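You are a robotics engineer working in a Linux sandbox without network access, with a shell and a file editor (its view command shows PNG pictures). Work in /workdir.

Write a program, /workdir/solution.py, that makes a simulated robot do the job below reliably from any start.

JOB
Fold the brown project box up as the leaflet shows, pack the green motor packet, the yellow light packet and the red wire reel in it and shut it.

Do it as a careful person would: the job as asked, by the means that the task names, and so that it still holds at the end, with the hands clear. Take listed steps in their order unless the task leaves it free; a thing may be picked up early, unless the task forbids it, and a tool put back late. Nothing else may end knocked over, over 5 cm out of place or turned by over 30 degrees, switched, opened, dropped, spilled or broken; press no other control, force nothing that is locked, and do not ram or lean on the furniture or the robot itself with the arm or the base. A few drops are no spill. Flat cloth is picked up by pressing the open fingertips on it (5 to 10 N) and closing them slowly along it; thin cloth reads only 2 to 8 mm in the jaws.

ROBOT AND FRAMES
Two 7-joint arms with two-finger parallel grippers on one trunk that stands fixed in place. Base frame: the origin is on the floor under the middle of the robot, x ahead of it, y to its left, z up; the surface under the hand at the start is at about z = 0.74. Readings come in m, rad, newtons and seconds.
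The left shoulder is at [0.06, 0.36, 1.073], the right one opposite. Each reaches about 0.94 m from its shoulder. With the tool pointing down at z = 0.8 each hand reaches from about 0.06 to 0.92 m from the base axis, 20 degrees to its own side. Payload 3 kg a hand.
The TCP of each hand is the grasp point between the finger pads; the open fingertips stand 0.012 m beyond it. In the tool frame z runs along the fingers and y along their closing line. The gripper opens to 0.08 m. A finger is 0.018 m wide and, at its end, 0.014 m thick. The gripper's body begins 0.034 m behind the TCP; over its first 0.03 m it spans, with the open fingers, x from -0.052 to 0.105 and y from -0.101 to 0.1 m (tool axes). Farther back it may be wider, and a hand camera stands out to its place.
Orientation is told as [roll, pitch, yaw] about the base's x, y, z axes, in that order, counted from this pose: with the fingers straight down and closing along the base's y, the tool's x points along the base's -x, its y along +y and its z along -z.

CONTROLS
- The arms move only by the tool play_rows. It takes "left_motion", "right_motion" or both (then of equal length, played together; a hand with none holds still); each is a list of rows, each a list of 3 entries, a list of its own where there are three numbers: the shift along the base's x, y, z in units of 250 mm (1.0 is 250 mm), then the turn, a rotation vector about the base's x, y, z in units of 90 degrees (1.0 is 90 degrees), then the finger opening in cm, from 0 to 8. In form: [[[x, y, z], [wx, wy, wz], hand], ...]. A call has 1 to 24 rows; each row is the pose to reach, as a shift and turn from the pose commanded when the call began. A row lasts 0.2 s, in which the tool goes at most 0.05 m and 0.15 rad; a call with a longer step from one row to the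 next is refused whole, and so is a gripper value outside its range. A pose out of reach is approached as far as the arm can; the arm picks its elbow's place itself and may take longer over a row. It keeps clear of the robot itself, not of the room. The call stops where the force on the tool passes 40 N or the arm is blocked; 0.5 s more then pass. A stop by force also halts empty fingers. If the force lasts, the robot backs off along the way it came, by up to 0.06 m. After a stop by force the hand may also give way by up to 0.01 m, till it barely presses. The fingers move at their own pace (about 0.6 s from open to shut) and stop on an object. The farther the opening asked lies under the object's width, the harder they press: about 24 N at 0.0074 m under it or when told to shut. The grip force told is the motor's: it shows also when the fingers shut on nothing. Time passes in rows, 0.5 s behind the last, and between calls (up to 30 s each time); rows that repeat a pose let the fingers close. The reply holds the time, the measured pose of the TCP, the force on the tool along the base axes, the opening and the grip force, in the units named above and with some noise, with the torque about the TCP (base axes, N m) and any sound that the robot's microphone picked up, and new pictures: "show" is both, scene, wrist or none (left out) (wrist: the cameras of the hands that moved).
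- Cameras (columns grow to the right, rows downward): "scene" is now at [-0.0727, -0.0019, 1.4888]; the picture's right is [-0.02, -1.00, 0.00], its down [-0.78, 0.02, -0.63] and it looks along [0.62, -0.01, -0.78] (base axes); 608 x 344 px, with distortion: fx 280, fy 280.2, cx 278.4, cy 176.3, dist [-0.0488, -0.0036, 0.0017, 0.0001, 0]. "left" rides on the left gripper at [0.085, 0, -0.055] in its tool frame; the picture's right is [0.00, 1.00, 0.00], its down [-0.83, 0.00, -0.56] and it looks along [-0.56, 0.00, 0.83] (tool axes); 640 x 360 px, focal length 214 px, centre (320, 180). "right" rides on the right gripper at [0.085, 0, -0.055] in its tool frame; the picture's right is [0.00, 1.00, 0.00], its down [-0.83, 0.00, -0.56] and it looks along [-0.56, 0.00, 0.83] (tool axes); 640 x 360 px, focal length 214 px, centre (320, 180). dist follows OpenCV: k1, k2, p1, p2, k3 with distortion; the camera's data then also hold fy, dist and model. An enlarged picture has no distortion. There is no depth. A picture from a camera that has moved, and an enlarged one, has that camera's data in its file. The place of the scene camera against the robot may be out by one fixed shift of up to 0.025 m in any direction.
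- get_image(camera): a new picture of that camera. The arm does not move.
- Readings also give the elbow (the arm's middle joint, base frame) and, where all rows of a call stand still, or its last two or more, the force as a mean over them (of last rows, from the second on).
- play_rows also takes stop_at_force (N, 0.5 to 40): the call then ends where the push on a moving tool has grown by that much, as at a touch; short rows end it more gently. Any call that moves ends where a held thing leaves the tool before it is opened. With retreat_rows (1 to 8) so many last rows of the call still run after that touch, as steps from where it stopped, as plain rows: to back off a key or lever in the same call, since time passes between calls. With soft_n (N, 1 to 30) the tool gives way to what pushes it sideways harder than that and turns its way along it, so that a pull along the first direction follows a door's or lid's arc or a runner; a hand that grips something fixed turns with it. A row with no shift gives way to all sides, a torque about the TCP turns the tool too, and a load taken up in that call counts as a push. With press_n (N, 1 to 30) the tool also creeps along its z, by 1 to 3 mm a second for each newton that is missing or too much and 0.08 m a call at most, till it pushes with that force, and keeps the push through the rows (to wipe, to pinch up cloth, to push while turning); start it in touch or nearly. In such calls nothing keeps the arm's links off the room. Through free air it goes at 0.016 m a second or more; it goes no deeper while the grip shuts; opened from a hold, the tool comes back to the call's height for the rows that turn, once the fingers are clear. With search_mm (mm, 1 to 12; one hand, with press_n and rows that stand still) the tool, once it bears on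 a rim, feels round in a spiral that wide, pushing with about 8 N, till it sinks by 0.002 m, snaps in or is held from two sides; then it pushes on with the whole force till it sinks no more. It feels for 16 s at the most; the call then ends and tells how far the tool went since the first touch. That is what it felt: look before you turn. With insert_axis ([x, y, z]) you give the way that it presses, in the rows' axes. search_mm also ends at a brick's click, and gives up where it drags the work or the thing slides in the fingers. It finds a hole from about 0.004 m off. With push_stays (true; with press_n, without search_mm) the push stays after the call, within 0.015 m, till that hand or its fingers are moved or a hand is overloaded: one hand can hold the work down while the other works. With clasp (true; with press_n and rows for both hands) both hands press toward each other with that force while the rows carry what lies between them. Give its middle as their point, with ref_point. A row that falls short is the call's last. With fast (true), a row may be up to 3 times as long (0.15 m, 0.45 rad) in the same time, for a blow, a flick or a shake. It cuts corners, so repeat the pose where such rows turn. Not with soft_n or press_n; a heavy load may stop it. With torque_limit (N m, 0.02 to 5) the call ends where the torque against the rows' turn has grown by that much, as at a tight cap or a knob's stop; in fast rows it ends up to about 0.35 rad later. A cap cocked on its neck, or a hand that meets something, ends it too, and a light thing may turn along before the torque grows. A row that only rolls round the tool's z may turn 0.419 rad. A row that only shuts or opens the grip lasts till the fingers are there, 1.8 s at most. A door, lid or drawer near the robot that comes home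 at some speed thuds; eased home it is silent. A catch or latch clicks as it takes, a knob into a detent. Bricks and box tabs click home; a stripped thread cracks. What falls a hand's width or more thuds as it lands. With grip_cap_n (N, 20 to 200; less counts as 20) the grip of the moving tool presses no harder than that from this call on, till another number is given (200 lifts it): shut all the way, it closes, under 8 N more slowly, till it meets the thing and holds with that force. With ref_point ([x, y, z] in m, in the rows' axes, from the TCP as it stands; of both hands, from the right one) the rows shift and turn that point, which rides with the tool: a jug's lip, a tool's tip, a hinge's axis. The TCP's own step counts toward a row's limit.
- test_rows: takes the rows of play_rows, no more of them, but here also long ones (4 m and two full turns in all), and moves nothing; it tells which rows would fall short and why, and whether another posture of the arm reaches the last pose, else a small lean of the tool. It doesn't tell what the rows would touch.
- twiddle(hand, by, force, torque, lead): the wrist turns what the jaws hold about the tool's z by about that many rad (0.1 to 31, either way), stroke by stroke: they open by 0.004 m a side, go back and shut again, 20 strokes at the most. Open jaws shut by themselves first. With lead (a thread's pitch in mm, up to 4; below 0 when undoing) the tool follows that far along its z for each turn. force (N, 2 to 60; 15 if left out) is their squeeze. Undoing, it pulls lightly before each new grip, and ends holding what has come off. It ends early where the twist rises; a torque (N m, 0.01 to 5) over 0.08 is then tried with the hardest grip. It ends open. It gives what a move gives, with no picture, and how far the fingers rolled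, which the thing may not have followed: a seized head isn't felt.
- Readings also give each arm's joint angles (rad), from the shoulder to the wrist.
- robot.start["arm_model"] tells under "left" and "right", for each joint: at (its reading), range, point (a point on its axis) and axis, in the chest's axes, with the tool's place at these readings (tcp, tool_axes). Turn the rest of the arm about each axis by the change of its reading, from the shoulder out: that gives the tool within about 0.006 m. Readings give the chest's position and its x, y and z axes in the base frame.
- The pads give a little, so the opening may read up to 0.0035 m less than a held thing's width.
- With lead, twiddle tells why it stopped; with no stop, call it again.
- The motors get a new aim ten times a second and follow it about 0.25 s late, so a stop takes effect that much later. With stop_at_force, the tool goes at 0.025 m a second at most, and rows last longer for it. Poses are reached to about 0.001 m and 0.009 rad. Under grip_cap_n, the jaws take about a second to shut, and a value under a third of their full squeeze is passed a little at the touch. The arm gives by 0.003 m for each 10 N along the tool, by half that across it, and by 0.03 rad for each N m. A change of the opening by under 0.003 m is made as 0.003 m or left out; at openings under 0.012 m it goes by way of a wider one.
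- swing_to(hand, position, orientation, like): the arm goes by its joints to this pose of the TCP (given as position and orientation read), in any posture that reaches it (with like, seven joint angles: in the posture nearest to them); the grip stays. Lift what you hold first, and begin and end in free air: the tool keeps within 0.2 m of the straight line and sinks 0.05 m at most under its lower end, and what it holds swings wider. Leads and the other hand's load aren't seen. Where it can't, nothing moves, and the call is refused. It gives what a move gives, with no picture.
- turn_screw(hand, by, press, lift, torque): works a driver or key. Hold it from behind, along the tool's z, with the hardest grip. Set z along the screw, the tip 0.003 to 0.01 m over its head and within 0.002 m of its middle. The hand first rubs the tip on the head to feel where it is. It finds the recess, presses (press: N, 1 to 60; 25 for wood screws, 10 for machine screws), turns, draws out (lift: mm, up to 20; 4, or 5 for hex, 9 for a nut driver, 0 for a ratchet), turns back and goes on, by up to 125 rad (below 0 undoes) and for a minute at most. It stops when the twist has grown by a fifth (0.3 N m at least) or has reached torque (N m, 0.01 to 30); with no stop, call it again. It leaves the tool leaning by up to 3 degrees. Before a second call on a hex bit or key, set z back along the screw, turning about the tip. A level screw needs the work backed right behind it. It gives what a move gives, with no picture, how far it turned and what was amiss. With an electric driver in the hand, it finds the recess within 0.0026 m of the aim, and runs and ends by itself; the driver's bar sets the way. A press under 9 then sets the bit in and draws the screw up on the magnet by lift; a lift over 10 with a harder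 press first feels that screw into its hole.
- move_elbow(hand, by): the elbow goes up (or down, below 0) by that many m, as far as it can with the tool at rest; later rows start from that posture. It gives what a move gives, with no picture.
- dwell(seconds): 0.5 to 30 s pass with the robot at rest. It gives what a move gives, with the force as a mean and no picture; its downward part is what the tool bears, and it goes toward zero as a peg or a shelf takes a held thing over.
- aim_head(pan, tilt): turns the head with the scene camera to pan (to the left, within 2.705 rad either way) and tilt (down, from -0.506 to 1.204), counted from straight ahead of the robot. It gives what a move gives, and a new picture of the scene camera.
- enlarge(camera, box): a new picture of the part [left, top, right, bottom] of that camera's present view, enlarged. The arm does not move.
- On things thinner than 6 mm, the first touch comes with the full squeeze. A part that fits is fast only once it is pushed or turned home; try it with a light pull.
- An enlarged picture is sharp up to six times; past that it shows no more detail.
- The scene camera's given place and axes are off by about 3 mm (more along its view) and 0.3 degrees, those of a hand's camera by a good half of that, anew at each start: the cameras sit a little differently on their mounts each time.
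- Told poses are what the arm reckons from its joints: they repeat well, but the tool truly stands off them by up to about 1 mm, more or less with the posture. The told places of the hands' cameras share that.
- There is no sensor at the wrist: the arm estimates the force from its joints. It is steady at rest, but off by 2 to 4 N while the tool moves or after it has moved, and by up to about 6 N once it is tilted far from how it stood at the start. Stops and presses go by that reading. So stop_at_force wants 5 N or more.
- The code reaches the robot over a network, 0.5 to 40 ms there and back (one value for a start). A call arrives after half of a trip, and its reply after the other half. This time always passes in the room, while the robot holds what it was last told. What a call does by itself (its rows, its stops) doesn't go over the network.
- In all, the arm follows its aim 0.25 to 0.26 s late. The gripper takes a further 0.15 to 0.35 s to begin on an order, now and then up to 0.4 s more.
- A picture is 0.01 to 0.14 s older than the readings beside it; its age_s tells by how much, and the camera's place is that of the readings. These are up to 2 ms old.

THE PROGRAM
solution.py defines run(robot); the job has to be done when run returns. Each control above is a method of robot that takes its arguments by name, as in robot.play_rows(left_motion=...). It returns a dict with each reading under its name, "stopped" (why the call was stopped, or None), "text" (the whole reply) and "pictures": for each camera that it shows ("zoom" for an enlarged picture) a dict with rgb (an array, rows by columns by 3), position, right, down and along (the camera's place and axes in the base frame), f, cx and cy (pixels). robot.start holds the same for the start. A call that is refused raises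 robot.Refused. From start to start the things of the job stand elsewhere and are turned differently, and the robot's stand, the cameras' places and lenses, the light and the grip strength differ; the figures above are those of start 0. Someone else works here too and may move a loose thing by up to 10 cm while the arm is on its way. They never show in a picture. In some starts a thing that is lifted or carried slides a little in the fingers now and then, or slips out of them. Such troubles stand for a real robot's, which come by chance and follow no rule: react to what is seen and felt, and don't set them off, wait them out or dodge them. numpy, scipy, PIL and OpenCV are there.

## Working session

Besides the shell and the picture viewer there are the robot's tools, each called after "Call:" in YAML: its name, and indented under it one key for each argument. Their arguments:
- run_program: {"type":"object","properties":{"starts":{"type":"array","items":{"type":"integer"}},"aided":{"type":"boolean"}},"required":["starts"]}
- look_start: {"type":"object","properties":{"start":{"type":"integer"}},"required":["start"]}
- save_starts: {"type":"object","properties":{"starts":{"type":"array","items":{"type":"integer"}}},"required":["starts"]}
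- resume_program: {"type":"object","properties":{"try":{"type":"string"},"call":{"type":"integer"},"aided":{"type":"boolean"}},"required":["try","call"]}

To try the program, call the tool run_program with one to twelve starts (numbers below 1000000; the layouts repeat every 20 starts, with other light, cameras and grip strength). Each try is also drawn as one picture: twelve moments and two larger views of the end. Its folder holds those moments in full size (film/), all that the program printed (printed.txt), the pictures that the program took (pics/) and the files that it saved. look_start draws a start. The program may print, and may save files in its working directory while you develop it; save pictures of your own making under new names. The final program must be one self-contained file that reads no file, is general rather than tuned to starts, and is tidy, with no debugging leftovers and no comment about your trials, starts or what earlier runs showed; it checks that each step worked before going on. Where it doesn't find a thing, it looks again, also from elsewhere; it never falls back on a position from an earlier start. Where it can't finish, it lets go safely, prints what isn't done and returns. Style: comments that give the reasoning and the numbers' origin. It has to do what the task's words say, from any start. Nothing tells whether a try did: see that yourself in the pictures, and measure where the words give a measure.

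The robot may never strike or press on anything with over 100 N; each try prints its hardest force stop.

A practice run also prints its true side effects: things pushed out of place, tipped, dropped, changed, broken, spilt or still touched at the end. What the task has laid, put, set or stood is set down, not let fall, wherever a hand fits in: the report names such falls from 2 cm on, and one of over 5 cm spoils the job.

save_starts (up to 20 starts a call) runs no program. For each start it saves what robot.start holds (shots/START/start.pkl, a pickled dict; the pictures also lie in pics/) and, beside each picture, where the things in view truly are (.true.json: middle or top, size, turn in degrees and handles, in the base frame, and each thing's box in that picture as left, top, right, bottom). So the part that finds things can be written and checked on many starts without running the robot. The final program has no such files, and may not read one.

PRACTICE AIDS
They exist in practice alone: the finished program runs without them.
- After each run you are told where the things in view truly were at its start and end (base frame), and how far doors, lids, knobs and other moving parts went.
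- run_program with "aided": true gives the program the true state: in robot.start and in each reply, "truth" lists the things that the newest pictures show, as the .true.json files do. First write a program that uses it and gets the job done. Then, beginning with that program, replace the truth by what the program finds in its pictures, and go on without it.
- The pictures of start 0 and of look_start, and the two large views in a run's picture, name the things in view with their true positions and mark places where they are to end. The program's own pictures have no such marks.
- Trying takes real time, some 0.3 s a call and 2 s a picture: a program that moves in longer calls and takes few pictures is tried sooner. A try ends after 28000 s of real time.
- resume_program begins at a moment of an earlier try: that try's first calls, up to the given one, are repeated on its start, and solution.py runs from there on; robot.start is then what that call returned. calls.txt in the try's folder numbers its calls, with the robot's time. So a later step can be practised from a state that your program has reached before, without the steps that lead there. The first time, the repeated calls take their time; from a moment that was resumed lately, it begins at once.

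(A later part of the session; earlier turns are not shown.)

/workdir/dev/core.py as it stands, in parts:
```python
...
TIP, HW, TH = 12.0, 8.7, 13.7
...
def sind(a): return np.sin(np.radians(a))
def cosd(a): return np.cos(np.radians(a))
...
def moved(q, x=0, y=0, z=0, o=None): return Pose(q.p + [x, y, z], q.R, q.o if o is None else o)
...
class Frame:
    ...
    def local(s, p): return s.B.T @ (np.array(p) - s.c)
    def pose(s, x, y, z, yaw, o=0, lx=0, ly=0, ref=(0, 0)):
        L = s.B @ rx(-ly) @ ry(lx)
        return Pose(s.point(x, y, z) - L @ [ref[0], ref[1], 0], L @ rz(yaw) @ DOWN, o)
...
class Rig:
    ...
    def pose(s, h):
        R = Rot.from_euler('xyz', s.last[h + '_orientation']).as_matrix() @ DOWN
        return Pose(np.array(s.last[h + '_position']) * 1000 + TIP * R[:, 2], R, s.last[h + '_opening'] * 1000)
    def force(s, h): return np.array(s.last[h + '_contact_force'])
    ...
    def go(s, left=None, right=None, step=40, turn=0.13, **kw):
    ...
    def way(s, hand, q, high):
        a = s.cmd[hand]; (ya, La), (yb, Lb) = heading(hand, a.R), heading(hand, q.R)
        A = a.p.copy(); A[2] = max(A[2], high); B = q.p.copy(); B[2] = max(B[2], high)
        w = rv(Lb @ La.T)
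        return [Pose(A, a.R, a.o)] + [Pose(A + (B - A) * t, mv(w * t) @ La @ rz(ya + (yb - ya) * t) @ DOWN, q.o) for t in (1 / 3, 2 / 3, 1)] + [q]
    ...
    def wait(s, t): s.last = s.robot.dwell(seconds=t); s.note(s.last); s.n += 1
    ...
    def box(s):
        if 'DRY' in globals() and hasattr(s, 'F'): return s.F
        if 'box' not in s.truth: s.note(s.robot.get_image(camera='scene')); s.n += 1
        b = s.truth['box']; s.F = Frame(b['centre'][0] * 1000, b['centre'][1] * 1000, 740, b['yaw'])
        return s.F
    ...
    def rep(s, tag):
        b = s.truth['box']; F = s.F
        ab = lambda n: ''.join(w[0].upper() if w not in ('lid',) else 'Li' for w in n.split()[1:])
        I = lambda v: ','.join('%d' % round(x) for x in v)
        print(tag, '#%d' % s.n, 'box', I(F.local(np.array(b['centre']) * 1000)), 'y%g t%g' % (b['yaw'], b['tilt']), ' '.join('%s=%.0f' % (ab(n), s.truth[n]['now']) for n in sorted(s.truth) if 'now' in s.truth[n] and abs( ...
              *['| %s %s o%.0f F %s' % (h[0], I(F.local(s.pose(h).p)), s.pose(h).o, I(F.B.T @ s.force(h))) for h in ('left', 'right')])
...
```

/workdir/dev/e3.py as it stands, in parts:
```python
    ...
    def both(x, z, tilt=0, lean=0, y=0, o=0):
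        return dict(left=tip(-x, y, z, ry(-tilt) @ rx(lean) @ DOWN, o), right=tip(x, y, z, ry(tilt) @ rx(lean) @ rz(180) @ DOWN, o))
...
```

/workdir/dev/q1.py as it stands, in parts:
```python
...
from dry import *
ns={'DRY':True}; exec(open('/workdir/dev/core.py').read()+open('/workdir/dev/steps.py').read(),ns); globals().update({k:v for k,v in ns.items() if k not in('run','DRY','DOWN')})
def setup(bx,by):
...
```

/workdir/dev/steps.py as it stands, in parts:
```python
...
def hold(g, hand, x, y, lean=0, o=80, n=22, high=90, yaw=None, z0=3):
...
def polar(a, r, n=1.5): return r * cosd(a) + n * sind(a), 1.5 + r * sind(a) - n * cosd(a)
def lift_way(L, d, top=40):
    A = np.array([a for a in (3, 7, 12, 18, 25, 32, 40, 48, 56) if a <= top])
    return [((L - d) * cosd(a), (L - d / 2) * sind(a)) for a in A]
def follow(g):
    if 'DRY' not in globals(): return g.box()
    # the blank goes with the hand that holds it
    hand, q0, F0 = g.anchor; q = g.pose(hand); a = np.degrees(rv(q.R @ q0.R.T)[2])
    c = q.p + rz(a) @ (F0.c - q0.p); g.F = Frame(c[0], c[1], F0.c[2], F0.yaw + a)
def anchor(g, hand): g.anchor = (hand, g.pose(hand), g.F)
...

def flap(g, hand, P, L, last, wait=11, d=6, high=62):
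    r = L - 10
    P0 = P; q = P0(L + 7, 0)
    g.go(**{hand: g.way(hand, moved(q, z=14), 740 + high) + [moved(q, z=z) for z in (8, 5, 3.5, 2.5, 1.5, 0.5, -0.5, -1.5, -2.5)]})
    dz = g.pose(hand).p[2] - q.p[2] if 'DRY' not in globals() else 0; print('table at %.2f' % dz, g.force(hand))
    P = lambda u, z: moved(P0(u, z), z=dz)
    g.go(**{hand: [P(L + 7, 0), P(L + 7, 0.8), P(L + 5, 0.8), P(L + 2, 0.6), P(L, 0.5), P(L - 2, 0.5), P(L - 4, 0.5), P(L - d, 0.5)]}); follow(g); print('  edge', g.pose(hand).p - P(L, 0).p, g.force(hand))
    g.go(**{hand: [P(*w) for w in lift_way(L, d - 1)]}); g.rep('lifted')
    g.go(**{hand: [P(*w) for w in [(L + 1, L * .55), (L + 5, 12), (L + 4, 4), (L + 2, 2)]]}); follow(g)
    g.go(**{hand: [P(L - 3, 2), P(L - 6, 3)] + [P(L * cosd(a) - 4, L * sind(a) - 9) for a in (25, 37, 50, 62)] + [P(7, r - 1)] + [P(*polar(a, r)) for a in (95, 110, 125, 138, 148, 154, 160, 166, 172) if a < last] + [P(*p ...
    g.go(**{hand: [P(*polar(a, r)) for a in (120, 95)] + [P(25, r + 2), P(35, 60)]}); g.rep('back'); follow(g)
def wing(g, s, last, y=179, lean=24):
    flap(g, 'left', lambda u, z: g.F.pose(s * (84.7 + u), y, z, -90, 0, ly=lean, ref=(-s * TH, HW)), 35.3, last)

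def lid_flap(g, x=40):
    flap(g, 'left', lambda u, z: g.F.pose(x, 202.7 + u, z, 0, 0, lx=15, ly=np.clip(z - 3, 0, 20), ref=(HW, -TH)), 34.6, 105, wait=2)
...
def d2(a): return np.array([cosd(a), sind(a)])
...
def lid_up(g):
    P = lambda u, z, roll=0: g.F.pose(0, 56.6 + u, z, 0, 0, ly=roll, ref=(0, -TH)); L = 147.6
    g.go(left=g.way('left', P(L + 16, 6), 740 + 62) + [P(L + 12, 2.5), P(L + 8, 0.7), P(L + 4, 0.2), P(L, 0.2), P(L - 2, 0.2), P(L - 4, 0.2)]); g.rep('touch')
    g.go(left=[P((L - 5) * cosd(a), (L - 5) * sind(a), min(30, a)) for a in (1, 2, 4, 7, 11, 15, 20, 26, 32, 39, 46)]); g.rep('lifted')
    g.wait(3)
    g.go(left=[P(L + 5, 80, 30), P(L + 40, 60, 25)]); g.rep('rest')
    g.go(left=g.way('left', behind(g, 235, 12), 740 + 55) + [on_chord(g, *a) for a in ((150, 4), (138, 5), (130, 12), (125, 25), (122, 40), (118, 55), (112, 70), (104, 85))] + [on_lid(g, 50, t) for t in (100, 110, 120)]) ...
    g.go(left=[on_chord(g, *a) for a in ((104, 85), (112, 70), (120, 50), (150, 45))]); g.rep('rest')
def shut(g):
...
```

Call:
resume_program:
  try: "048_start0"
  call: 110
  aided: true

```text
start 0: the program ran to its end; ended at 349 s after 37 calls; force stops 1, the hardest at 40 N; side effects: hk box roll is still touched; picture: runs/053_start0/film.png
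truly, at the start (base frame, m): brown project box middle [0.541, 0.001, 0.741], turned -74.0 degrees; green motor packet middle [0.624, 0.235, 0.75], turned -130.0 degrees; brown project box inside top [0.542, 0.002, 0.743], turned -74.0 degrees; yellow light packet middle [0.434, 0.17, 0.749], turned 28.0 degrees; red wire reel middle [0.583, -0.242, 0.75], turned 102.0 degrees; brown project box right back ear middle [0.646, -0.083, 0.741], turned to 0.0 degrees (shut 90.0, open 0.0); brown project box right side middle [0.571, -0.105, 0.741], turned to 0.0 degrees (shut 90.0, open 0.0); deck spacer middle [0.586, 0.52, 0.766], turned 90.0 degrees; brass thumb nut middle [0.526, 0.52, 0.754], turned 90.0 degrees; brown project box right lid wing middle [0.716, -0.052, 0.741], turned to 0.0 degrees (shut 90.0, open 0.0); brown project box left back ear middle [0.585, 0.129, 0.741], turned to 0.0 degrees (shut 90.0, open 0.0); brown project box right front ear middle [0.494, -0.127, 0.741], turned to -0.0 degrees (shut 90.0, open 0.0); rover battery middle [0.466, 0.527, 0.755], turned -90.0 degrees; brown project box left lid wing middle [0.661, 0.14, 0.741], turned to 0.0 degrees (shut 90.0, open 0.0); brown project box left side middle [0.51, 0.108, 0.741], turned to 0.0 degrees (shut 90.0, open 0.0); deck spacer middle [0.586, 0.57, 0.766], turned 90.0 degrees
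truly, at the end (base frame, m): brown project box middle [0.529, -0.037, 0.741], turned 0.0 degrees; green motor packet middle [0.644, 0.264, 0.75], turned -180.0 degrees; brown project box inside top [0.529, -0.035, 0.743], turned 0.0 degrees; yellow light packet middle [0.433, 0.274, 0.749], turned 0.0 degrees; red wire reel middle [0.584, -0.258, 0.75], turned 102.0 degrees; brown project box wall top middle [0.529, -0.09, 0.785], turned to 89.7 degrees (shut 90.0, open 0.0); brown project box lid flap middle [0.53, 0.183, 0.742], turned to -0.2 degrees (shut 90.0, open 0.0); brown project box inner wall middle [0.529, -0.087, 0.763], turned to 89.3 degrees (shut 90.0, open 0.0); brown project box front wall middle [0.529, -0.094, 0.763], turned to 89.3 degrees (shut 90.0, open 0.0); brown project box lid middle [0.53, 0.114, 0.742], turned to 0.0 degrees (shut 90.0, open 0.0); brown project box right side middle [0.618, -0.037, 0.763], turned to 90.2 degrees (shut 90.0, open 0.0); brown project box left side middle [0.44, -0.036, 0.763], turned to 90.1 degrees (shut 90.0, open 0.0); brown project box right lid wing middle [0.613, 0.117, 0.757], turned to 96.6 degrees (shut 90.0, open 0.0); brown project box left lid wing middle [0.446, 0.117, 0.757], turned to 93.3 degrees (shut 90.0, open 0.0); brown project box right back ear middle [0.594, 0.016, 0.763], turned to 90.0 degrees (shut 90.0, open 0.0); brown project box left back ear middle [0.465, 0.017, 0.763], turned to 89.9 degrees (shut 90.0, open 0.0)
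truly, parts that move: brown project box right back ear turns from 90 (shut) to 0 (open) degrees: 0 at the start, 0 to 90.2 on the way, 90 at the end; brown project box right side turns from 90 (shut) to 0 (open) degrees: 0 at the start, 0 to 90.3 on the way, 90.2 at the end; brown project box right lid wing turns from 90 (shut) to 0 (open) degrees: 0 at the start, 0 to 161.6 on the way, 96.6 at the end; brown project box left back ear turns from 90 (shut) to 0 (open) degrees: 0 at the start, 0 to 90 on the way, 89.9 at the end; brown project box right front ear turns from 90 (shut) to 0 (open) degrees: -0 at the start, -0 to -0 on the way, -0 at the end; brown project box left lid wing turns from 90 (shut) to 0 (open) degrees: 0 at the start, 0 to 156.5 on the way, 93.3 at the end; brown project box left side turns from 90 (shut) to 0 (open) degrees: 0 at the start, 0 to 90.2 on the way, 90.1 at the end; brown project box wall top turns from 90 (shut) to 0 (open) degrees: 88.1 at the start, 88.1 to 89.7 on the way, 89.7 at the end
resync
hold 16.8
held #3 box 0,0,2 y2 t0  | l 0,259,91 o0 F -2,3,-2 | r 36,111,8 o40 F -4,-4,19
table at 0.38 [-1.4  3.2  6.5]
  edge [2.  0.4 0.3] [-6.4  1.4  1.3]
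lifted #6 box 0,1,2 y1 t0 LLiW=22 Li=5 | l -125,172,23 o0 F -9,3,-3 | r 37,111,8 o40 F 5,-1,18
over #9 box -1,-1,2 y-1 t0 LLiW=156 | l -73,171,15 o0 F -1,-1,3 | r 37,109,8 o39 F 7,-2,17
back #10 box -1,-1,2 y-1 t0 LLiW=93 | l -133,171,63 o0 F -1,1,-2 | r 36,109,8 o39 F 5,-3,17
hold 16.8
held #13 box 0,0,2 y-1 t0 LLiW=93 | l -135,167,64 o0 F 0,1,-1 | r -11,120,8 o80 F -4,-2,19
table at 0.39 [-0.4  1.2  3.3]
  edge [-0.1 -3.1  1.5] [ 3.2 -1.1 -1.7]
lifted #16 box 1,1,2 y0 t0 LLiW=93 RLiW=37 | l 125,172,26 o0 F 4,1,-2 | r -10,120,8 o80 F -2,0,16
over #19 box 0,0,2 y0 t0 LLiW=93 RLiW=162 | l 74,171,14 o0 F 0,0,2 | r -10,119,8 o80 F -2,0,16
back #20 box 0,0,2 y0 t0 LLiW=93 RLiW=97 | l 133,171,64 o0 F -1,0,-3 | r -10,119,8 o80 F -2,0,16
table at 0.36 [-4.   0.8  5.1]
  edge [ 1.5 -1.2  0.5] [ 0.5 10.  -2.2]
lifted #24 box -1,-1,2 y-1 t0 LLiW=93 Li=5 LiF=15 RLiW=97 | l 34,244,19 o0 F 3,13,-3 | r -10,118,9 o80 F -3,-6,22
over #27 box 0,0,2 y0 t0 LLiW=93 RLiW=97 | l 32,212,24 o0 F -1,1,-1 | r -10,119,7 o80 F -1,-5,19
back #28 box 0,0,2 y0 t0 LLiW=93 RLiW=97 | l 33,252,57 o0 F -2,0,0 | r -10,120,7 o80 F -1,-5,19
held #30 box 0,0,1 y0 t0 RLiW=97 | l 32,252,57 o0 F -1,2,-2 | r 0,-46,51 o80 F -3,-1,22
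touch #31 box 0,-1,1 y0 t0 LLiW=93 RLiW=97 | l 2,216,3 o0 F 0,7,6 | r 0,-46,51 o80 F -2,-2,21
lifted #32 box 0,-1,1 y0 t0 LLiW=93 RLiW=97 | l 0,168,95 o0 F 0,1,-1 | r 1,-46,51 o80 F -1,-1,20
rest #34 box 0,-1,1 y0 t0 LLiW=93 | l 0,257,54 o0 F -1,0,-2 | r 1,-46,51 o80 F -2,-2,21
STOP stopped in row 20 (right hand): the force on the tool passed its limit at 40 N (the readings are from after the stop); the command
quit #37 box 0,-2,1 y0 t0 LLiW=93 RLiW=97 | l 1,230,7 o40 F -3,1,-2 | r 1,-46,51 o80 F 1,0,1
```

```bash
cd /workdir; sed -n '128,133p' runs/053_start0/calls.txt; cat > dev/t3.py <<'EOF'
def main(g):
    hold(g, 'right', -15, 112, lean=-32, o=80, high=15); g.box(); anchor(g, 'right'); g.rep('held')
    P = lambda u, z: g.F.pose(40, 202.7 + u, z + 0.35, 0, 0, lx=15, ly=np.clip(z - 3, 0, 20), ref=(HW, -TH)); L = 34.6; d = 6
    g.go(left=g.way('left', P(L + 7, 14), 800) + [P(L + 7, z) for z in (8, 5, 3.5, 2.5, 1.5, 0.8)] + [P(L + 5, 0.8), P(L + 2, 0.6)])
    for w in [(L, .5), (L - 2, .5), (L - 4, .5), (L - 6, .5)] + lift_way(L, d - 1, 56):
        g.go(left=P(*w))
        if 'DRY' in globals(): continue
        n = lambda k: g.truth['box ' + k]['now']
        q = g.pose('left'); c = g.F.local(q.p + q.R @ [-HW, -TH, 0]); a, b, e = n('back wall'), n('lid'), n('lid flap')
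        t = np.array([56.6, 1.5]) + 43 * d2(a) + 103.1 * d2(a + b) + 34.6 * d2(a + b + e)
        print(np.array(w), 'corner', c[1:] - [202.7, 0], 'tip', t - [202.7, 0], a, b, e, 'F', g.force('left')[1:], 'h', g.F.local(g.pose('right').p)[1:], g.force('right')[1:])
    g.rep('end')
EOF
BX=.529 BY=-.035 dev/mk t3
```

```text
128 296.2 s play_rows
129 307.7 s dwell
130 309.0 s play_rows
131 314.3 s play_rows
132 315.4 s play_rows
133 317.5 s play_rows
held 3; [!4 gap 30 r16] [!5 gap 28 r0] [!6 gap 27 r0] [!7 gap 27 r0] [!8 gap 26 r0] [!9 gap 26 r0] [!10 gap 27 r0] end 17; 
time 20
```

Call:
resume_program:
  try: "053_start0"
  call: 130
  aided: true

```text
start 0: the program ran to its end; ended at 330 s after 18 calls; force stops 0; side effects: hk box lid is still touched; picture: runs/054_start0/film.png
truly, at the start (base frame, m): brown project box middle [0.541, 0.001, 0.741], turned -74.0 degrees; green motor packet middle [0.624, 0.235, 0.75], turned -130.0 degrees; brown project box inside top [0.542, 0.002, 0.743], turned -74.0 degrees; yellow light packet middle [0.434, 0.17, 0.749], turned 28.0 degrees; red wire reel middle [0.583, -0.242, 0.75], turned 102.0 degrees; brown project box right back ear middle [0.646, -0.083, 0.741], turned to 0.0 degrees (shut 90.0, open 0.0); brown project box right side middle [0.571, -0.105, 0.741], turned to 0.0 degrees (shut 90.0, open 0.0); deck spacer middle [0.586, 0.52, 0.766], turned 90.0 degrees; brass thumb nut middle [0.526, 0.52, 0.754], turned 90.0 degrees; brown project box right lid wing middle [0.716, -0.052, 0.741], turned to 0.0 degrees (shut 90.0, open 0.0); brown project box left back ear middle [0.585, 0.129, 0.741], turned to 0.0 degrees (shut 90.0, open 0.0); brown project box right front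 ear middle [0.494, -0.127, 0.741], turned to -0.0 degrees (shut 90.0, open 0.0); rover battery middle [0.466, 0.527, 0.755], turned -90.0 degrees; brown project box left lid wing middle [0.661, 0.14, 0.741], turned to 0.0 degrees (shut 90.0, open 0.0); brown project box left side middle [0.51, 0.108, 0.741], turned to 0.0 degrees (shut 90.0, open 0.0); deck spacer middle [0.586, 0.57, 0.766], turned 90.0 degrees
truly, at the end (base frame, m): brown project box middle [0.528, -0.035, 0.742], turned -1.0 degrees; green motor packet middle [0.644, 0.264, 0.75], turned -180.0 degrees; brown project box inside top [0.528, -0.033, 0.743], turned -1.0 degrees; yellow light packet middle [0.433, 0.274, 0.749], turned 0.0 degrees; red wire reel middle [0.584, -0.258, 0.75], turned 102.0 degrees; brown project box back wall middle [0.529, 0.043, 0.741], turned to -0.2 degrees (shut 90.0, open 0.0); brown project box lid middle [0.53, 0.116, 0.741], turned to 0.2 degrees (shut 90.0, open 0.0); brown project box lid flap middle [0.531, 0.179, 0.754], turned to 46.7 degrees (shut 90.0, open 0.0); brown project box left back ear middle [0.464, 0.019, 0.763], turned to 89.9 degrees (shut 90.0, open 0.0); brown project box left lid wing middle [0.446, 0.12, 0.757], turned to 93.4 degrees (shut 90.0, open 0.0); brown project box right back ear middle [0.593, 0.017, 0.763], turned to 90.1 degrees (shut 90.0, open 0.0); brown project box right lid wing middle [0.613, 0.118, 0.757], turned to 96.7 degrees (shut 90.0, open 0.0); brown project box left side middle [0.439, -0.034, 0.763], turned to 90.2 degrees (shut 90.0, open 0.0); brown project box inner wall middle [0.527, -0.085, 0.764], turned to 91.0 degrees (shut 90.0, open 0.0); deck spacer middle [0.586, 0.52, 0.766], turned 90.0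 degrees; brass thumb nut middle [0.526, 0.52, 0.754], turned 90.0 degrees
truly, parts that move: brown project box right back ear turns from 90 (shut) to 0 (open) degrees: 0 at the start, 0 to 90.2 on the way, 90.1 at the end; brown project box right side turns from 90 (shut) to 0 (open) degrees: 0 at the start, 0 to 90.3 on the way, 90.2 at the end; brown project box right lid wing turns from 90 (shut) to 0 (open) degrees: 0 at the start, 0 to 161.6 on the way, 96.7 at the end; brown project box left back ear turns from 90 (shut) to 0 (open) degrees: 0 at the start, 0 to 90 on the way, 89.9 at the end; brown project box right front ear turns from 90 (shut) to 0 (open) degrees: -0 at the start, -0 to -0 on the way, -0 at the end; brown project box left lid wing turns from 90 (shut) to 0 (open) degrees: 0 at the start, 0 to 156.5 on the way, 93.4 at the end; brown project box left side turns from 90 (shut) to 0 (open) degrees: 0 at the start, 0 to 90.2 on the way, 90.2 at the end; brown project box wall top turns from 90 (shut) to 0 (open) degrees: 88.1 at the start, 88.1 to 88.1 on the way, 88.1 at the end
resync
hold 18.4
held #3 box 0,0,2 y0 t0 LLiW=93 RLiW=97 | l 133,172,64 o0 F -2,-1,-2 | r -14,120,8 o80 F -5,-4,21
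[34.6  0.5] corner [34.3  0.7] tip [34.6  1.7] -0.1 0.2 0.1 F [3.2 0.1] h [119.9   7.7] [-2.8 19.5]
[32.6  0.5] corner [34.2  0.5] tip [34.6  1.6] -0.1 0.2 -0.1 F [5.6 1.7] h [119.9   7.7] [-2.8 19.6]
[30.6  0.5] corner [33.9  0.6] tip [34.6  1.7] -0.1 0.2 0.0 F [9.3 0.2] h [119.9   7.7] [-3.  19.7]
[28.6  0.5] corner [33.   0.9] tip [34.6  1.8] -0.1 0.2 0.2 F [11.3  0.3] h [119.6   7.7] [-2.2 20.5]
[29.6  1.7] corner [33.2  1.6] tip [34.6  2.6] -0.1 0.2 1.5 F [ 9.7 -0.5] h [119.5   7.7] [-3.1 20.1]
[29.4  3.9] corner [33.   3.2] tip [34.5  4.3] -0.1 0.2 4.3 F [ 6.6 -2.8] h [119.5   7.7] [-2.9 19.9]
[29.   6.7] corner [32.6  5.9] tip [34.3  6.8] -0.1 0.4 7.8 F [ 6.2 -2.8] h [119.5   7.7] [-3.6 19.9]
[28.2  9.9] corner [31.7  9.4] tip [34.  10.1] -0.2 1.5 9.4 F [10.  -1.4] h [119.4   7.9] [-6.1 21.5]
[26.8 13.6] corner [30.8 13.3] tip [33.6 14. ] -0.2 2.9 10.3 F [10.7 -1.7] h [119.4   8.2] [-5.2 21.5]
[25.1 17. ] corner [29.9 16.8] tip [33.2 17.4] -0.2 4.1 11.3 F [ 9.1 -2.9] h [119.4   8.4] [-6.3 22. ]
[22.7 20.6] corner [28.3 21. ] tip [32.2 21.6] -0.2 5.0 14.9 F [10.2 -2.4] h [119.2   8.6] [-6.6 22.3]
[19.8 23.9] corner [23.3 24.1] tip [26.6 23.5] -0.2 0.2 39.8 F [ 6.9 -2.1] h [119.1   7.6] [-5.6 20.2]
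[16.6 26.6] corner [19.8 26.9] tip [23.7 26.5] -0.2 0.2 46.7 F [8.3 0.1] h [119.2   7.6] [-4.7 19.9]
end #18 box -1,-1,2 y-1 t0 LLiW=93 LiF=47 RLiW=97 | l 34,236,24 o0 F 1,8,0 | r -14,119,8 o80 F -3,-5,20
```

```bash
cd /workdir; python3 - <<'EOF'
s=open('/workdir/dev/steps.py').read()
a=s.index('def flap('); b=s.index('def wing(')
s=s[:a]+'''def feel(g, hand, P0, L, high=62, out=8):
    """Finds the table and the card's edge by touch; returns the pose maker corrected for both."""
    q = P0(L + out, 0)
    g.go(**{hand: g.way(hand, moved(q, z=14), 740 + high) + [moved(q, z=z) for z in (8, 5, 3.5, 2.5, 1.5, 0.5, -0.5, -1.5, -2.5)]})
    dz = g.pose(hand).p[2] - q.p[2] if 'DRY' not in globals() else 0
    e = P0(1, 0).p - P0(0, 0).p; du = 0
    P = lambda u, z: moved(P0(u + du, z), z=dz)
    g.go(**{hand: [P(L + out, 0), P(L + out, 0.7)] + [P(u, 0.5) for u in np.arange(L + out - 3, L + 2, -3)] + [P(L + u, 0.3) for u in (2, 0, -2, -4, -6)]})
    for k in range(3):
        lag = (g.pose(hand).p - g.cmd[hand].p) @ e if 'DRY' not in globals() else 4.4
        print('  dz %.1f du %.1f lag %.1f F %.1f' % (dz, du, lag, g.force(hand) @ e))
        if abs(lag - 4.4) < .9: break
        d0 = du; du += np.clip((lag - 4.4) / .73, -5, 5); g.go(**{hand: [P(L - 6 + (d0 - du) * t, 0.3) for t in (.5, 0)]})
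    return P
def flap(g, hand, P, L, last, wait=11, high=62):
    r = L - 10
    P = feel(g, hand, P, L, high)
    g.go(**{hand: [P(L * cosd(a) - d, (L - 2) * sind(a)) for a, d in ((3, 6), (7, 6.5), (12, 7.5), (18, 8.5), (25, 9.5), (32, 9.5), (40, 8.5), (46, 7.5))]}); g.rep('lifted')
    g.go(**{hand: [P(*w) for w in [(L + 1, L * .6), (L + 5, 12), (L + 4, 4), (L + 2, 2), (L - 3, 2), (L - 6, 3)]] + [P(L * cosd(a) - 4, L * sind(a) - 9) for a in (25, 37, 50, 62)] + [P(7, r - 1)] + [P(*polar(a, r)) for a in (95, 110, 125, 138, 148, 154, 160, 166, 172) if a < last] + [P(*polar(last, r))]}); g.wait(wait); g.rep('over')
    g.go(**{hand: [P(*polar(a, r)) for a in (120, 95) if a < last] + [P(25, r + 2), P(35, 60)]}); g.rep('back'); follow(g)
'''+s[b:]
s=s.replace("""    g.go(left=g.way('left', P(L + 16, 6), 740 + 62) + [P(L + 12, 2.5), P(L + 8, 0.7), P(L + 4, 0.2), P(L, 0.2), P(L - 2, 0.2), P(L - 4, 0.2)]); g.rep('touch')
""","""    g.go(left=g.way('left', P(L + 35, 14), 740 + 62) + [P(L + 32, 6), P(L + 26, 3), P(L + 20, 1.5), P(L + 14, 1), P(L + 8, 1), P(L + 4, 1), P(L, 1), P(L - 2, 1), P(L - 4, 1)]); g.rep('touch')
""")
open('/workdir/dev/steps.py','w').write(s)
open('/workdir/dev/t3.py','w').write('''def main(g):
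    hold(g, 'right', -15, 112, lean=-32, o=80, high=15); g.box(); anchor(g, 'right'); g.rep('held')
    lid_flap(g)
    hold(g, 'right', 0, -54, lean=-33, z0=46, high=70); g.box(); anchor(g, 'right'); g.rep('held')
    lid_up(g); g.box()
    shut(g)
''')
EOF
BX=.529 BY=-.035 dev/mk t3
```

```text
held 3; [!5 gap 26 r7]   dz 0.0 du 0.0 lag 4.4 F 0.0
[!6 gap 26 r0] lifted 6; [!7 gap 26 r7] over 8; back 9; [!!9 tip -2.0 r0] held 11; touch 12; lifted 13; rest 15; upright 18; rest 19; 118 20; free 21; tuck 150 55 24; tuck 150 70 25; tuck 151 85 26; tuck 153 97 27; tuck 156 107 28; tuck 160 107 29; tuck 164 106 30; tuck 168 102 31; let 33; off 36; end 39; 
time 59
```

Call:
resume_program:
  try: "053_start0"
  call: 130
  aided: true

```text
start 0: the program ran to its end; ended at 405 s after 47 calls; force stops 0; side effects: none; picture: runs/055_start0/film.png
truly, at the start (base frame, m): brown project box middle [0.541, 0.001, 0.741], turned -74.0 degrees; green motor packet middle [0.624, 0.235, 0.75], turned -130.0 degrees; brown project box inside top [0.542, 0.002, 0.743], turned -74.0 degrees; yellow light packet middle [0.434, 0.17, 0.749], turned 28.0 degrees; red wire reel middle [0.583, -0.242, 0.75], turned 102.0 degrees; brown project box right back ear middle [0.646, -0.083, 0.741], turned to 0.0 degrees (shut 90.0, open 0.0); brown project box right side middle [0.571, -0.105, 0.741], turned to 0.0 degrees (shut 90.0, open 0.0); deck spacer middle [0.586, 0.52, 0.766], turned 90.0 degrees; brass thumb nut middle [0.526, 0.52, 0.754], turned 90.0 degrees; brown project box right lid wing middle [0.716, -0.052, 0.741], turned to 0.0 degrees (shut 90.0, open 0.0); brown project box left back ear middle [0.585, 0.129, 0.741], turned to 0.0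 degrees (shut 90.0, open 0.0); brown project box right front ear middle [0.494, -0.127, 0.741], turned to -0.0 degrees (shut 90.0, open 0.0); rover battery middle [0.466, 0.527, 0.755], turned -90.0 degrees; brown project box left lid wing middle [0.661, 0.14, 0.741], turned to 0.0 degrees (shut 90.0, open 0.0); brown project box left side middle [0.51, 0.108, 0.741], turned to 0.0 degrees (shut 90.0, open 0.0); deck spacer middle [0.586, 0.57, 0.766], turned 90.0 degrees
truly, at the end (base frame, m): brown project box middle [0.524, -0.233, 0.756], turned -2.0 degrees; green motor packet middle [0.644, 0.264, 0.75], turned -180.0 degrees; brown project box inside top [0.524, -0.231, 0.757], turned -2.0 degrees; yellow light packet middle [0.433, 0.274, 0.749], turned 0.0 degrees; brown project box wall top middle [0.523, -0.274, 0.811], turned to 90.5 degrees (shut 90.0, open 0.0); brown project box back wall middle [0.527, -0.159, 0.75], turned to 39.6 degrees (shut 90.0, open 0.0); brown project box inner wall middle [0.522, -0.276, 0.79], turned to 88.5 degrees (shut 90.0, open 0.0); brown project box right back ear middle [0.591, -0.179, 0.763], turned to 89.5 degrees (shut 90.0, open 0.0); brown project box front wall middle [0.522, -0.283, 0.792], turned to 89.3 degrees (shut 90.0, open 0.0); brown project box left back ear middle [0.462, -0.174, 0.763], turned to 89.4 degrees (shut 90.0, open 0.0); brown project box right side middle [0.613, -0.231, 0.777], turned to 90.2 degrees (shut 90.0, open 0.0); brown project box lid middle [0.529, -0.097, 0.789], turned to 10.3 degrees (shut 90.0, open 0.0); brown project box left side middle [0.435, -0.224, 0.777], turned to 90.1 degrees (shut 90.0, open 0.0); brown project box right lid wing middle [0.612, -0.107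, 0.803], turned to 96.6 degrees (shut 90.0, open 0.0); brown project box left lid wing middle [0.445, -0.101, 0.803], turned to 93.3 degrees (shut 90.0, open 0.0); brown project box lid flap middle [0.531, -0.054, 0.835], turned to 53.1 degrees (shut 90.0, open 0.0)
truly, parts that move: brown project box right back ear turns from 90 (shut) to 0 (open) degrees: 0 at the start, 0 to 90.1 on the way, 89.5 at the end; brown project box right side turns from 90 (shut) to 0 (open) degrees: 0 at the start, 0 to 90.3 on the way, 90.2 at the end; brown project box right lid wing turns from 90 (shut) to 0 (open) degrees: 0 at the start, 0 to 96.7 on the way, 96.6 at the end; brown project box left back ear turns from 90 (shut) to 0 (open) degrees: 0 at the start, 0 to 90.1 on the way, 89.4 at the end; brown project box right front ear turns from 90 (shut) to 0 (open) degrees: -0 at the start, -0 to -0 on the way, -0 at the end; brown project box left lid wing turns from 90 (shut) to 0 (open) degrees: 0 at the start, 0 to 93.4 on the way, 93.3 at the end; brown project box left side turns from 90 (shut) to 0 (open) degrees: 0 at the start, 0 to 90.2 on the way, 90.1 at the end; brown project box back wall turns from 90 (shut) to 0 (open) degrees: -0.1 at the start, -0.2 to 90.6 on the way, 39.6 at the end
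4,2 o0 F 0,4,3 | r 1,-48,51 o80 F -1,-3,20
lifted #14 box 1,-4,1 y-1 t0 BW=26 LLiW=93 Li=25 LiF=58 RLiW=97 | l 0,168,96 o0 F 0,5,2 | r 1,-48,51 o80 F 0,-3,19
rest #16 box 1,-4,1 y-1 t0 BW=9 LLiW=93 Li=10 LiF=54 RLiW=97 | l 0,256,54 o0 F -1,-1,-1 | r 1,-48,51 o80 F -1,-3,21
upright #19 box 1,-3,2 y-1 t0 BW=91 LLiW=93 Li=26 LiF=54 RLiW=97 | l 0,40,84 o40 F -1,4,-1 | r 2,-47,51 o80 F 0,-3,20
rest #20 box 1,-3,1 y-1 t0 BW=47 LLiW=93 Li=11 LiF=54 RLiW=97 | l 0,170,103 o40 F -1,1,0 | r 2,-47,51 o80 F 1,-2,20
118 #21 box 0,0,2 y-1 t0 BW=91 LLiW=93 Li=26 LiF=54 RLiW=97 | l 0,40,89 o40 F 0,4,0 | r 1,-45,51 o80 F 0,-3,20
free #22 box -1,-84,1 y-1 t0 BW=52 LLiW=93 Li=12 LiF=54 RLiW=97 | l 0,39,89 o40 F 0,1,-1 | r -1,-93,65 o80 F 2,0,1
  (52, 126) 0,35,83 | 47 12 59 93 97 | F -1,1,-1 
  (49, 134) 0,31,76 | 43 12 65 93 97 | F -1,1,-1 
  (46, 142) 0,28,70 | 42 11 62 93 97 | F 0,2,0 t4
  (43, 150) 1,27,62 | 42 11 60 93 97 | F -1,1,-1 t8
tuck 150 55 #28 box 0,-143,8 y-1 t7 BW=41 LLiW=93 Li=11 LiF=55 RLiW=97 | l 1,27,63 o40 F -1,1,-2 | r 0,-68,81 o60 F 1,2,0
tuck 150 70 #29 box 0,-143,8 y-1 t7 BW=41 LLiW=93 Li=11 LiF=55 RLiW=97 | l 1,27,63 o40 F -1,2,-2 | r 0,-64,75 o60 F 2,1,0
tuck 151 85 #30 box 1,-145,8 y-1 t7 BW=41 LLiW=93 Li=11 LiF=56 RLiW=97 | l 1,27,62 o40 F 0,1,-1 | r 0,-59,69 o60 F 1,1,0
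tuck 153 97 #31 box 2,-147,8 y-1 t7 BW=41 LLiW=93 Li=11 LiF=56 RLiW=97 | l 0,26,61 o40 F 0,0,-2 | r 0,-54,64 o60 F 1,0,2
tuck 156 107 #32 box 2,-149,8 y-1 t7 BW=40 LLiW=93 Li=11 LiF=56 RLiW=97 | l 1,25,60 o40 F -2,0,-2 | r 0,-51,57 o60 F 1,1,0
tuck 160 107 #33 box 2,-152,9 y-1 t8 BW=40 LLiW=93 Li=11 LiF=56 RLiW=97 | l 0,24,58 o40 F -1,2,-2 | r 0,-51,54 o60 F -1,1,1
tuck 164 106 #34 box 2,-155,10 y-1 t8 BW=40 LLiW=93 Li=11 LiF=56 RLiW=97 | l 1,23,56 o40 F -1,1,-3 | r 0,-53,52 o60 F -1,1,1
tuck 168 102 #35 box 2,-157,10 y-1 t9 BW=40 LLiW=93 Li=11 LiF=56 RLiW=97 | l 0,22,55 o40 F -2,3,-2 | r 1,-54,50 o60 F 1,1,0
let #38 box 2,-157,10 y-1 t9 BW=40 LLiW=93 Li=11 LiF=55 RLiW=97 | l 0,23,55 o40 F -2,1,-1 | r 2,-154,71 o60 F 0,0,0
  (46, 172, 20) 1,19,52 | 40 11 54 93 97 | F -2,1,-1 t12
  (50, 176, 10) 1,15,49 | 40 11 54 93 97 | F -1,1,-1 t16
  (54, 180, 0) 1,11,45 | 40 10 54 93 97 | F -2,3,-2 t15
  (54, 183, 0) 0,11,43 | 40 10 53 93 97 | F -2,0,-2 t15
off #44 box -2,-195,16 y-2 t15 BW=40 LLiW=93 Li=10 LiF=53 RLiW=97 | l 0,11,124 o40 F -3,1,0 | r 2,-154,71 o60 F -1,1,2
end #47 box -2,-195,16 y-2 t15 BW=40 LLiW=93 Li=10 LiF=53 RLiW=97 | l -4,211,123 o40 F -1,2,-1 | r 2,-154,71 o60 F 2,1,4
```

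```bash
cd /workdir; ls dev runs | head -100; wc dev/*.py
```

```text
dev:
core.py
dry.py
e1.py
e2.py
e3.py
e4.py
e5.py
e6.py
e7.py
e8.py
lib0.py
lib1.py
mk
mont.py
q1.py
q2.py
rect.py
steps.py
t1.py
t2.py
t3.py

runs:
002_start0
003_start0
004_start0
005_start0
006_start0
007_start0
008_start0
009_start0
010_start0
011_start0
012_start0
013_start0
014_start0
015_start0
016_start0
017_start0
018_start0
019_start0
020_start0
021_start0
022_start0
023_start0
023_start9
024_start0
024_start9
025_start0
026_start0
027_start0
028_start0
029_start0
030_start0
031_start0
032_start0
033_start0
034_start0
035_start0
036_start0
037_start0
038_start0
039_start0
040_start0
041_start0
042_start0
043_start0
044_start0
045_start0
046_start0
047_start0
048_start0
049_start0
050_start0
051_start0
052_start0
053_start0
054_start0
055_start0
  127  1149  7997 dev/core.py
   76   313  5567 dev/dry.py
   27   184  1270 dev/e1.py
   16   126   761 dev/e2.py
   19   152  1038 dev/e3.py
   16   107   863 dev/e4.py
   20   137   964 dev/e5.py
   21   231  1432 dev/e6.py
   16   118   767 dev/e7.py
   24   240  1621 dev/e8.py
   89   668  5091 dev/lib0.py
   93   959  5659 dev/lib1.py
   16    62   847 dev/mont.py
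   23    57  1394 dev/q1.py
   16    34   812 dev/q2.py
   14    36   890 dev/rect.py
  155  2246 12475 dev/steps.py
   12    45   356 dev/t1.py
   14    62   558 dev/t2.py
    6    28   263 dev/t3.py
  800  6954 50625 total
```

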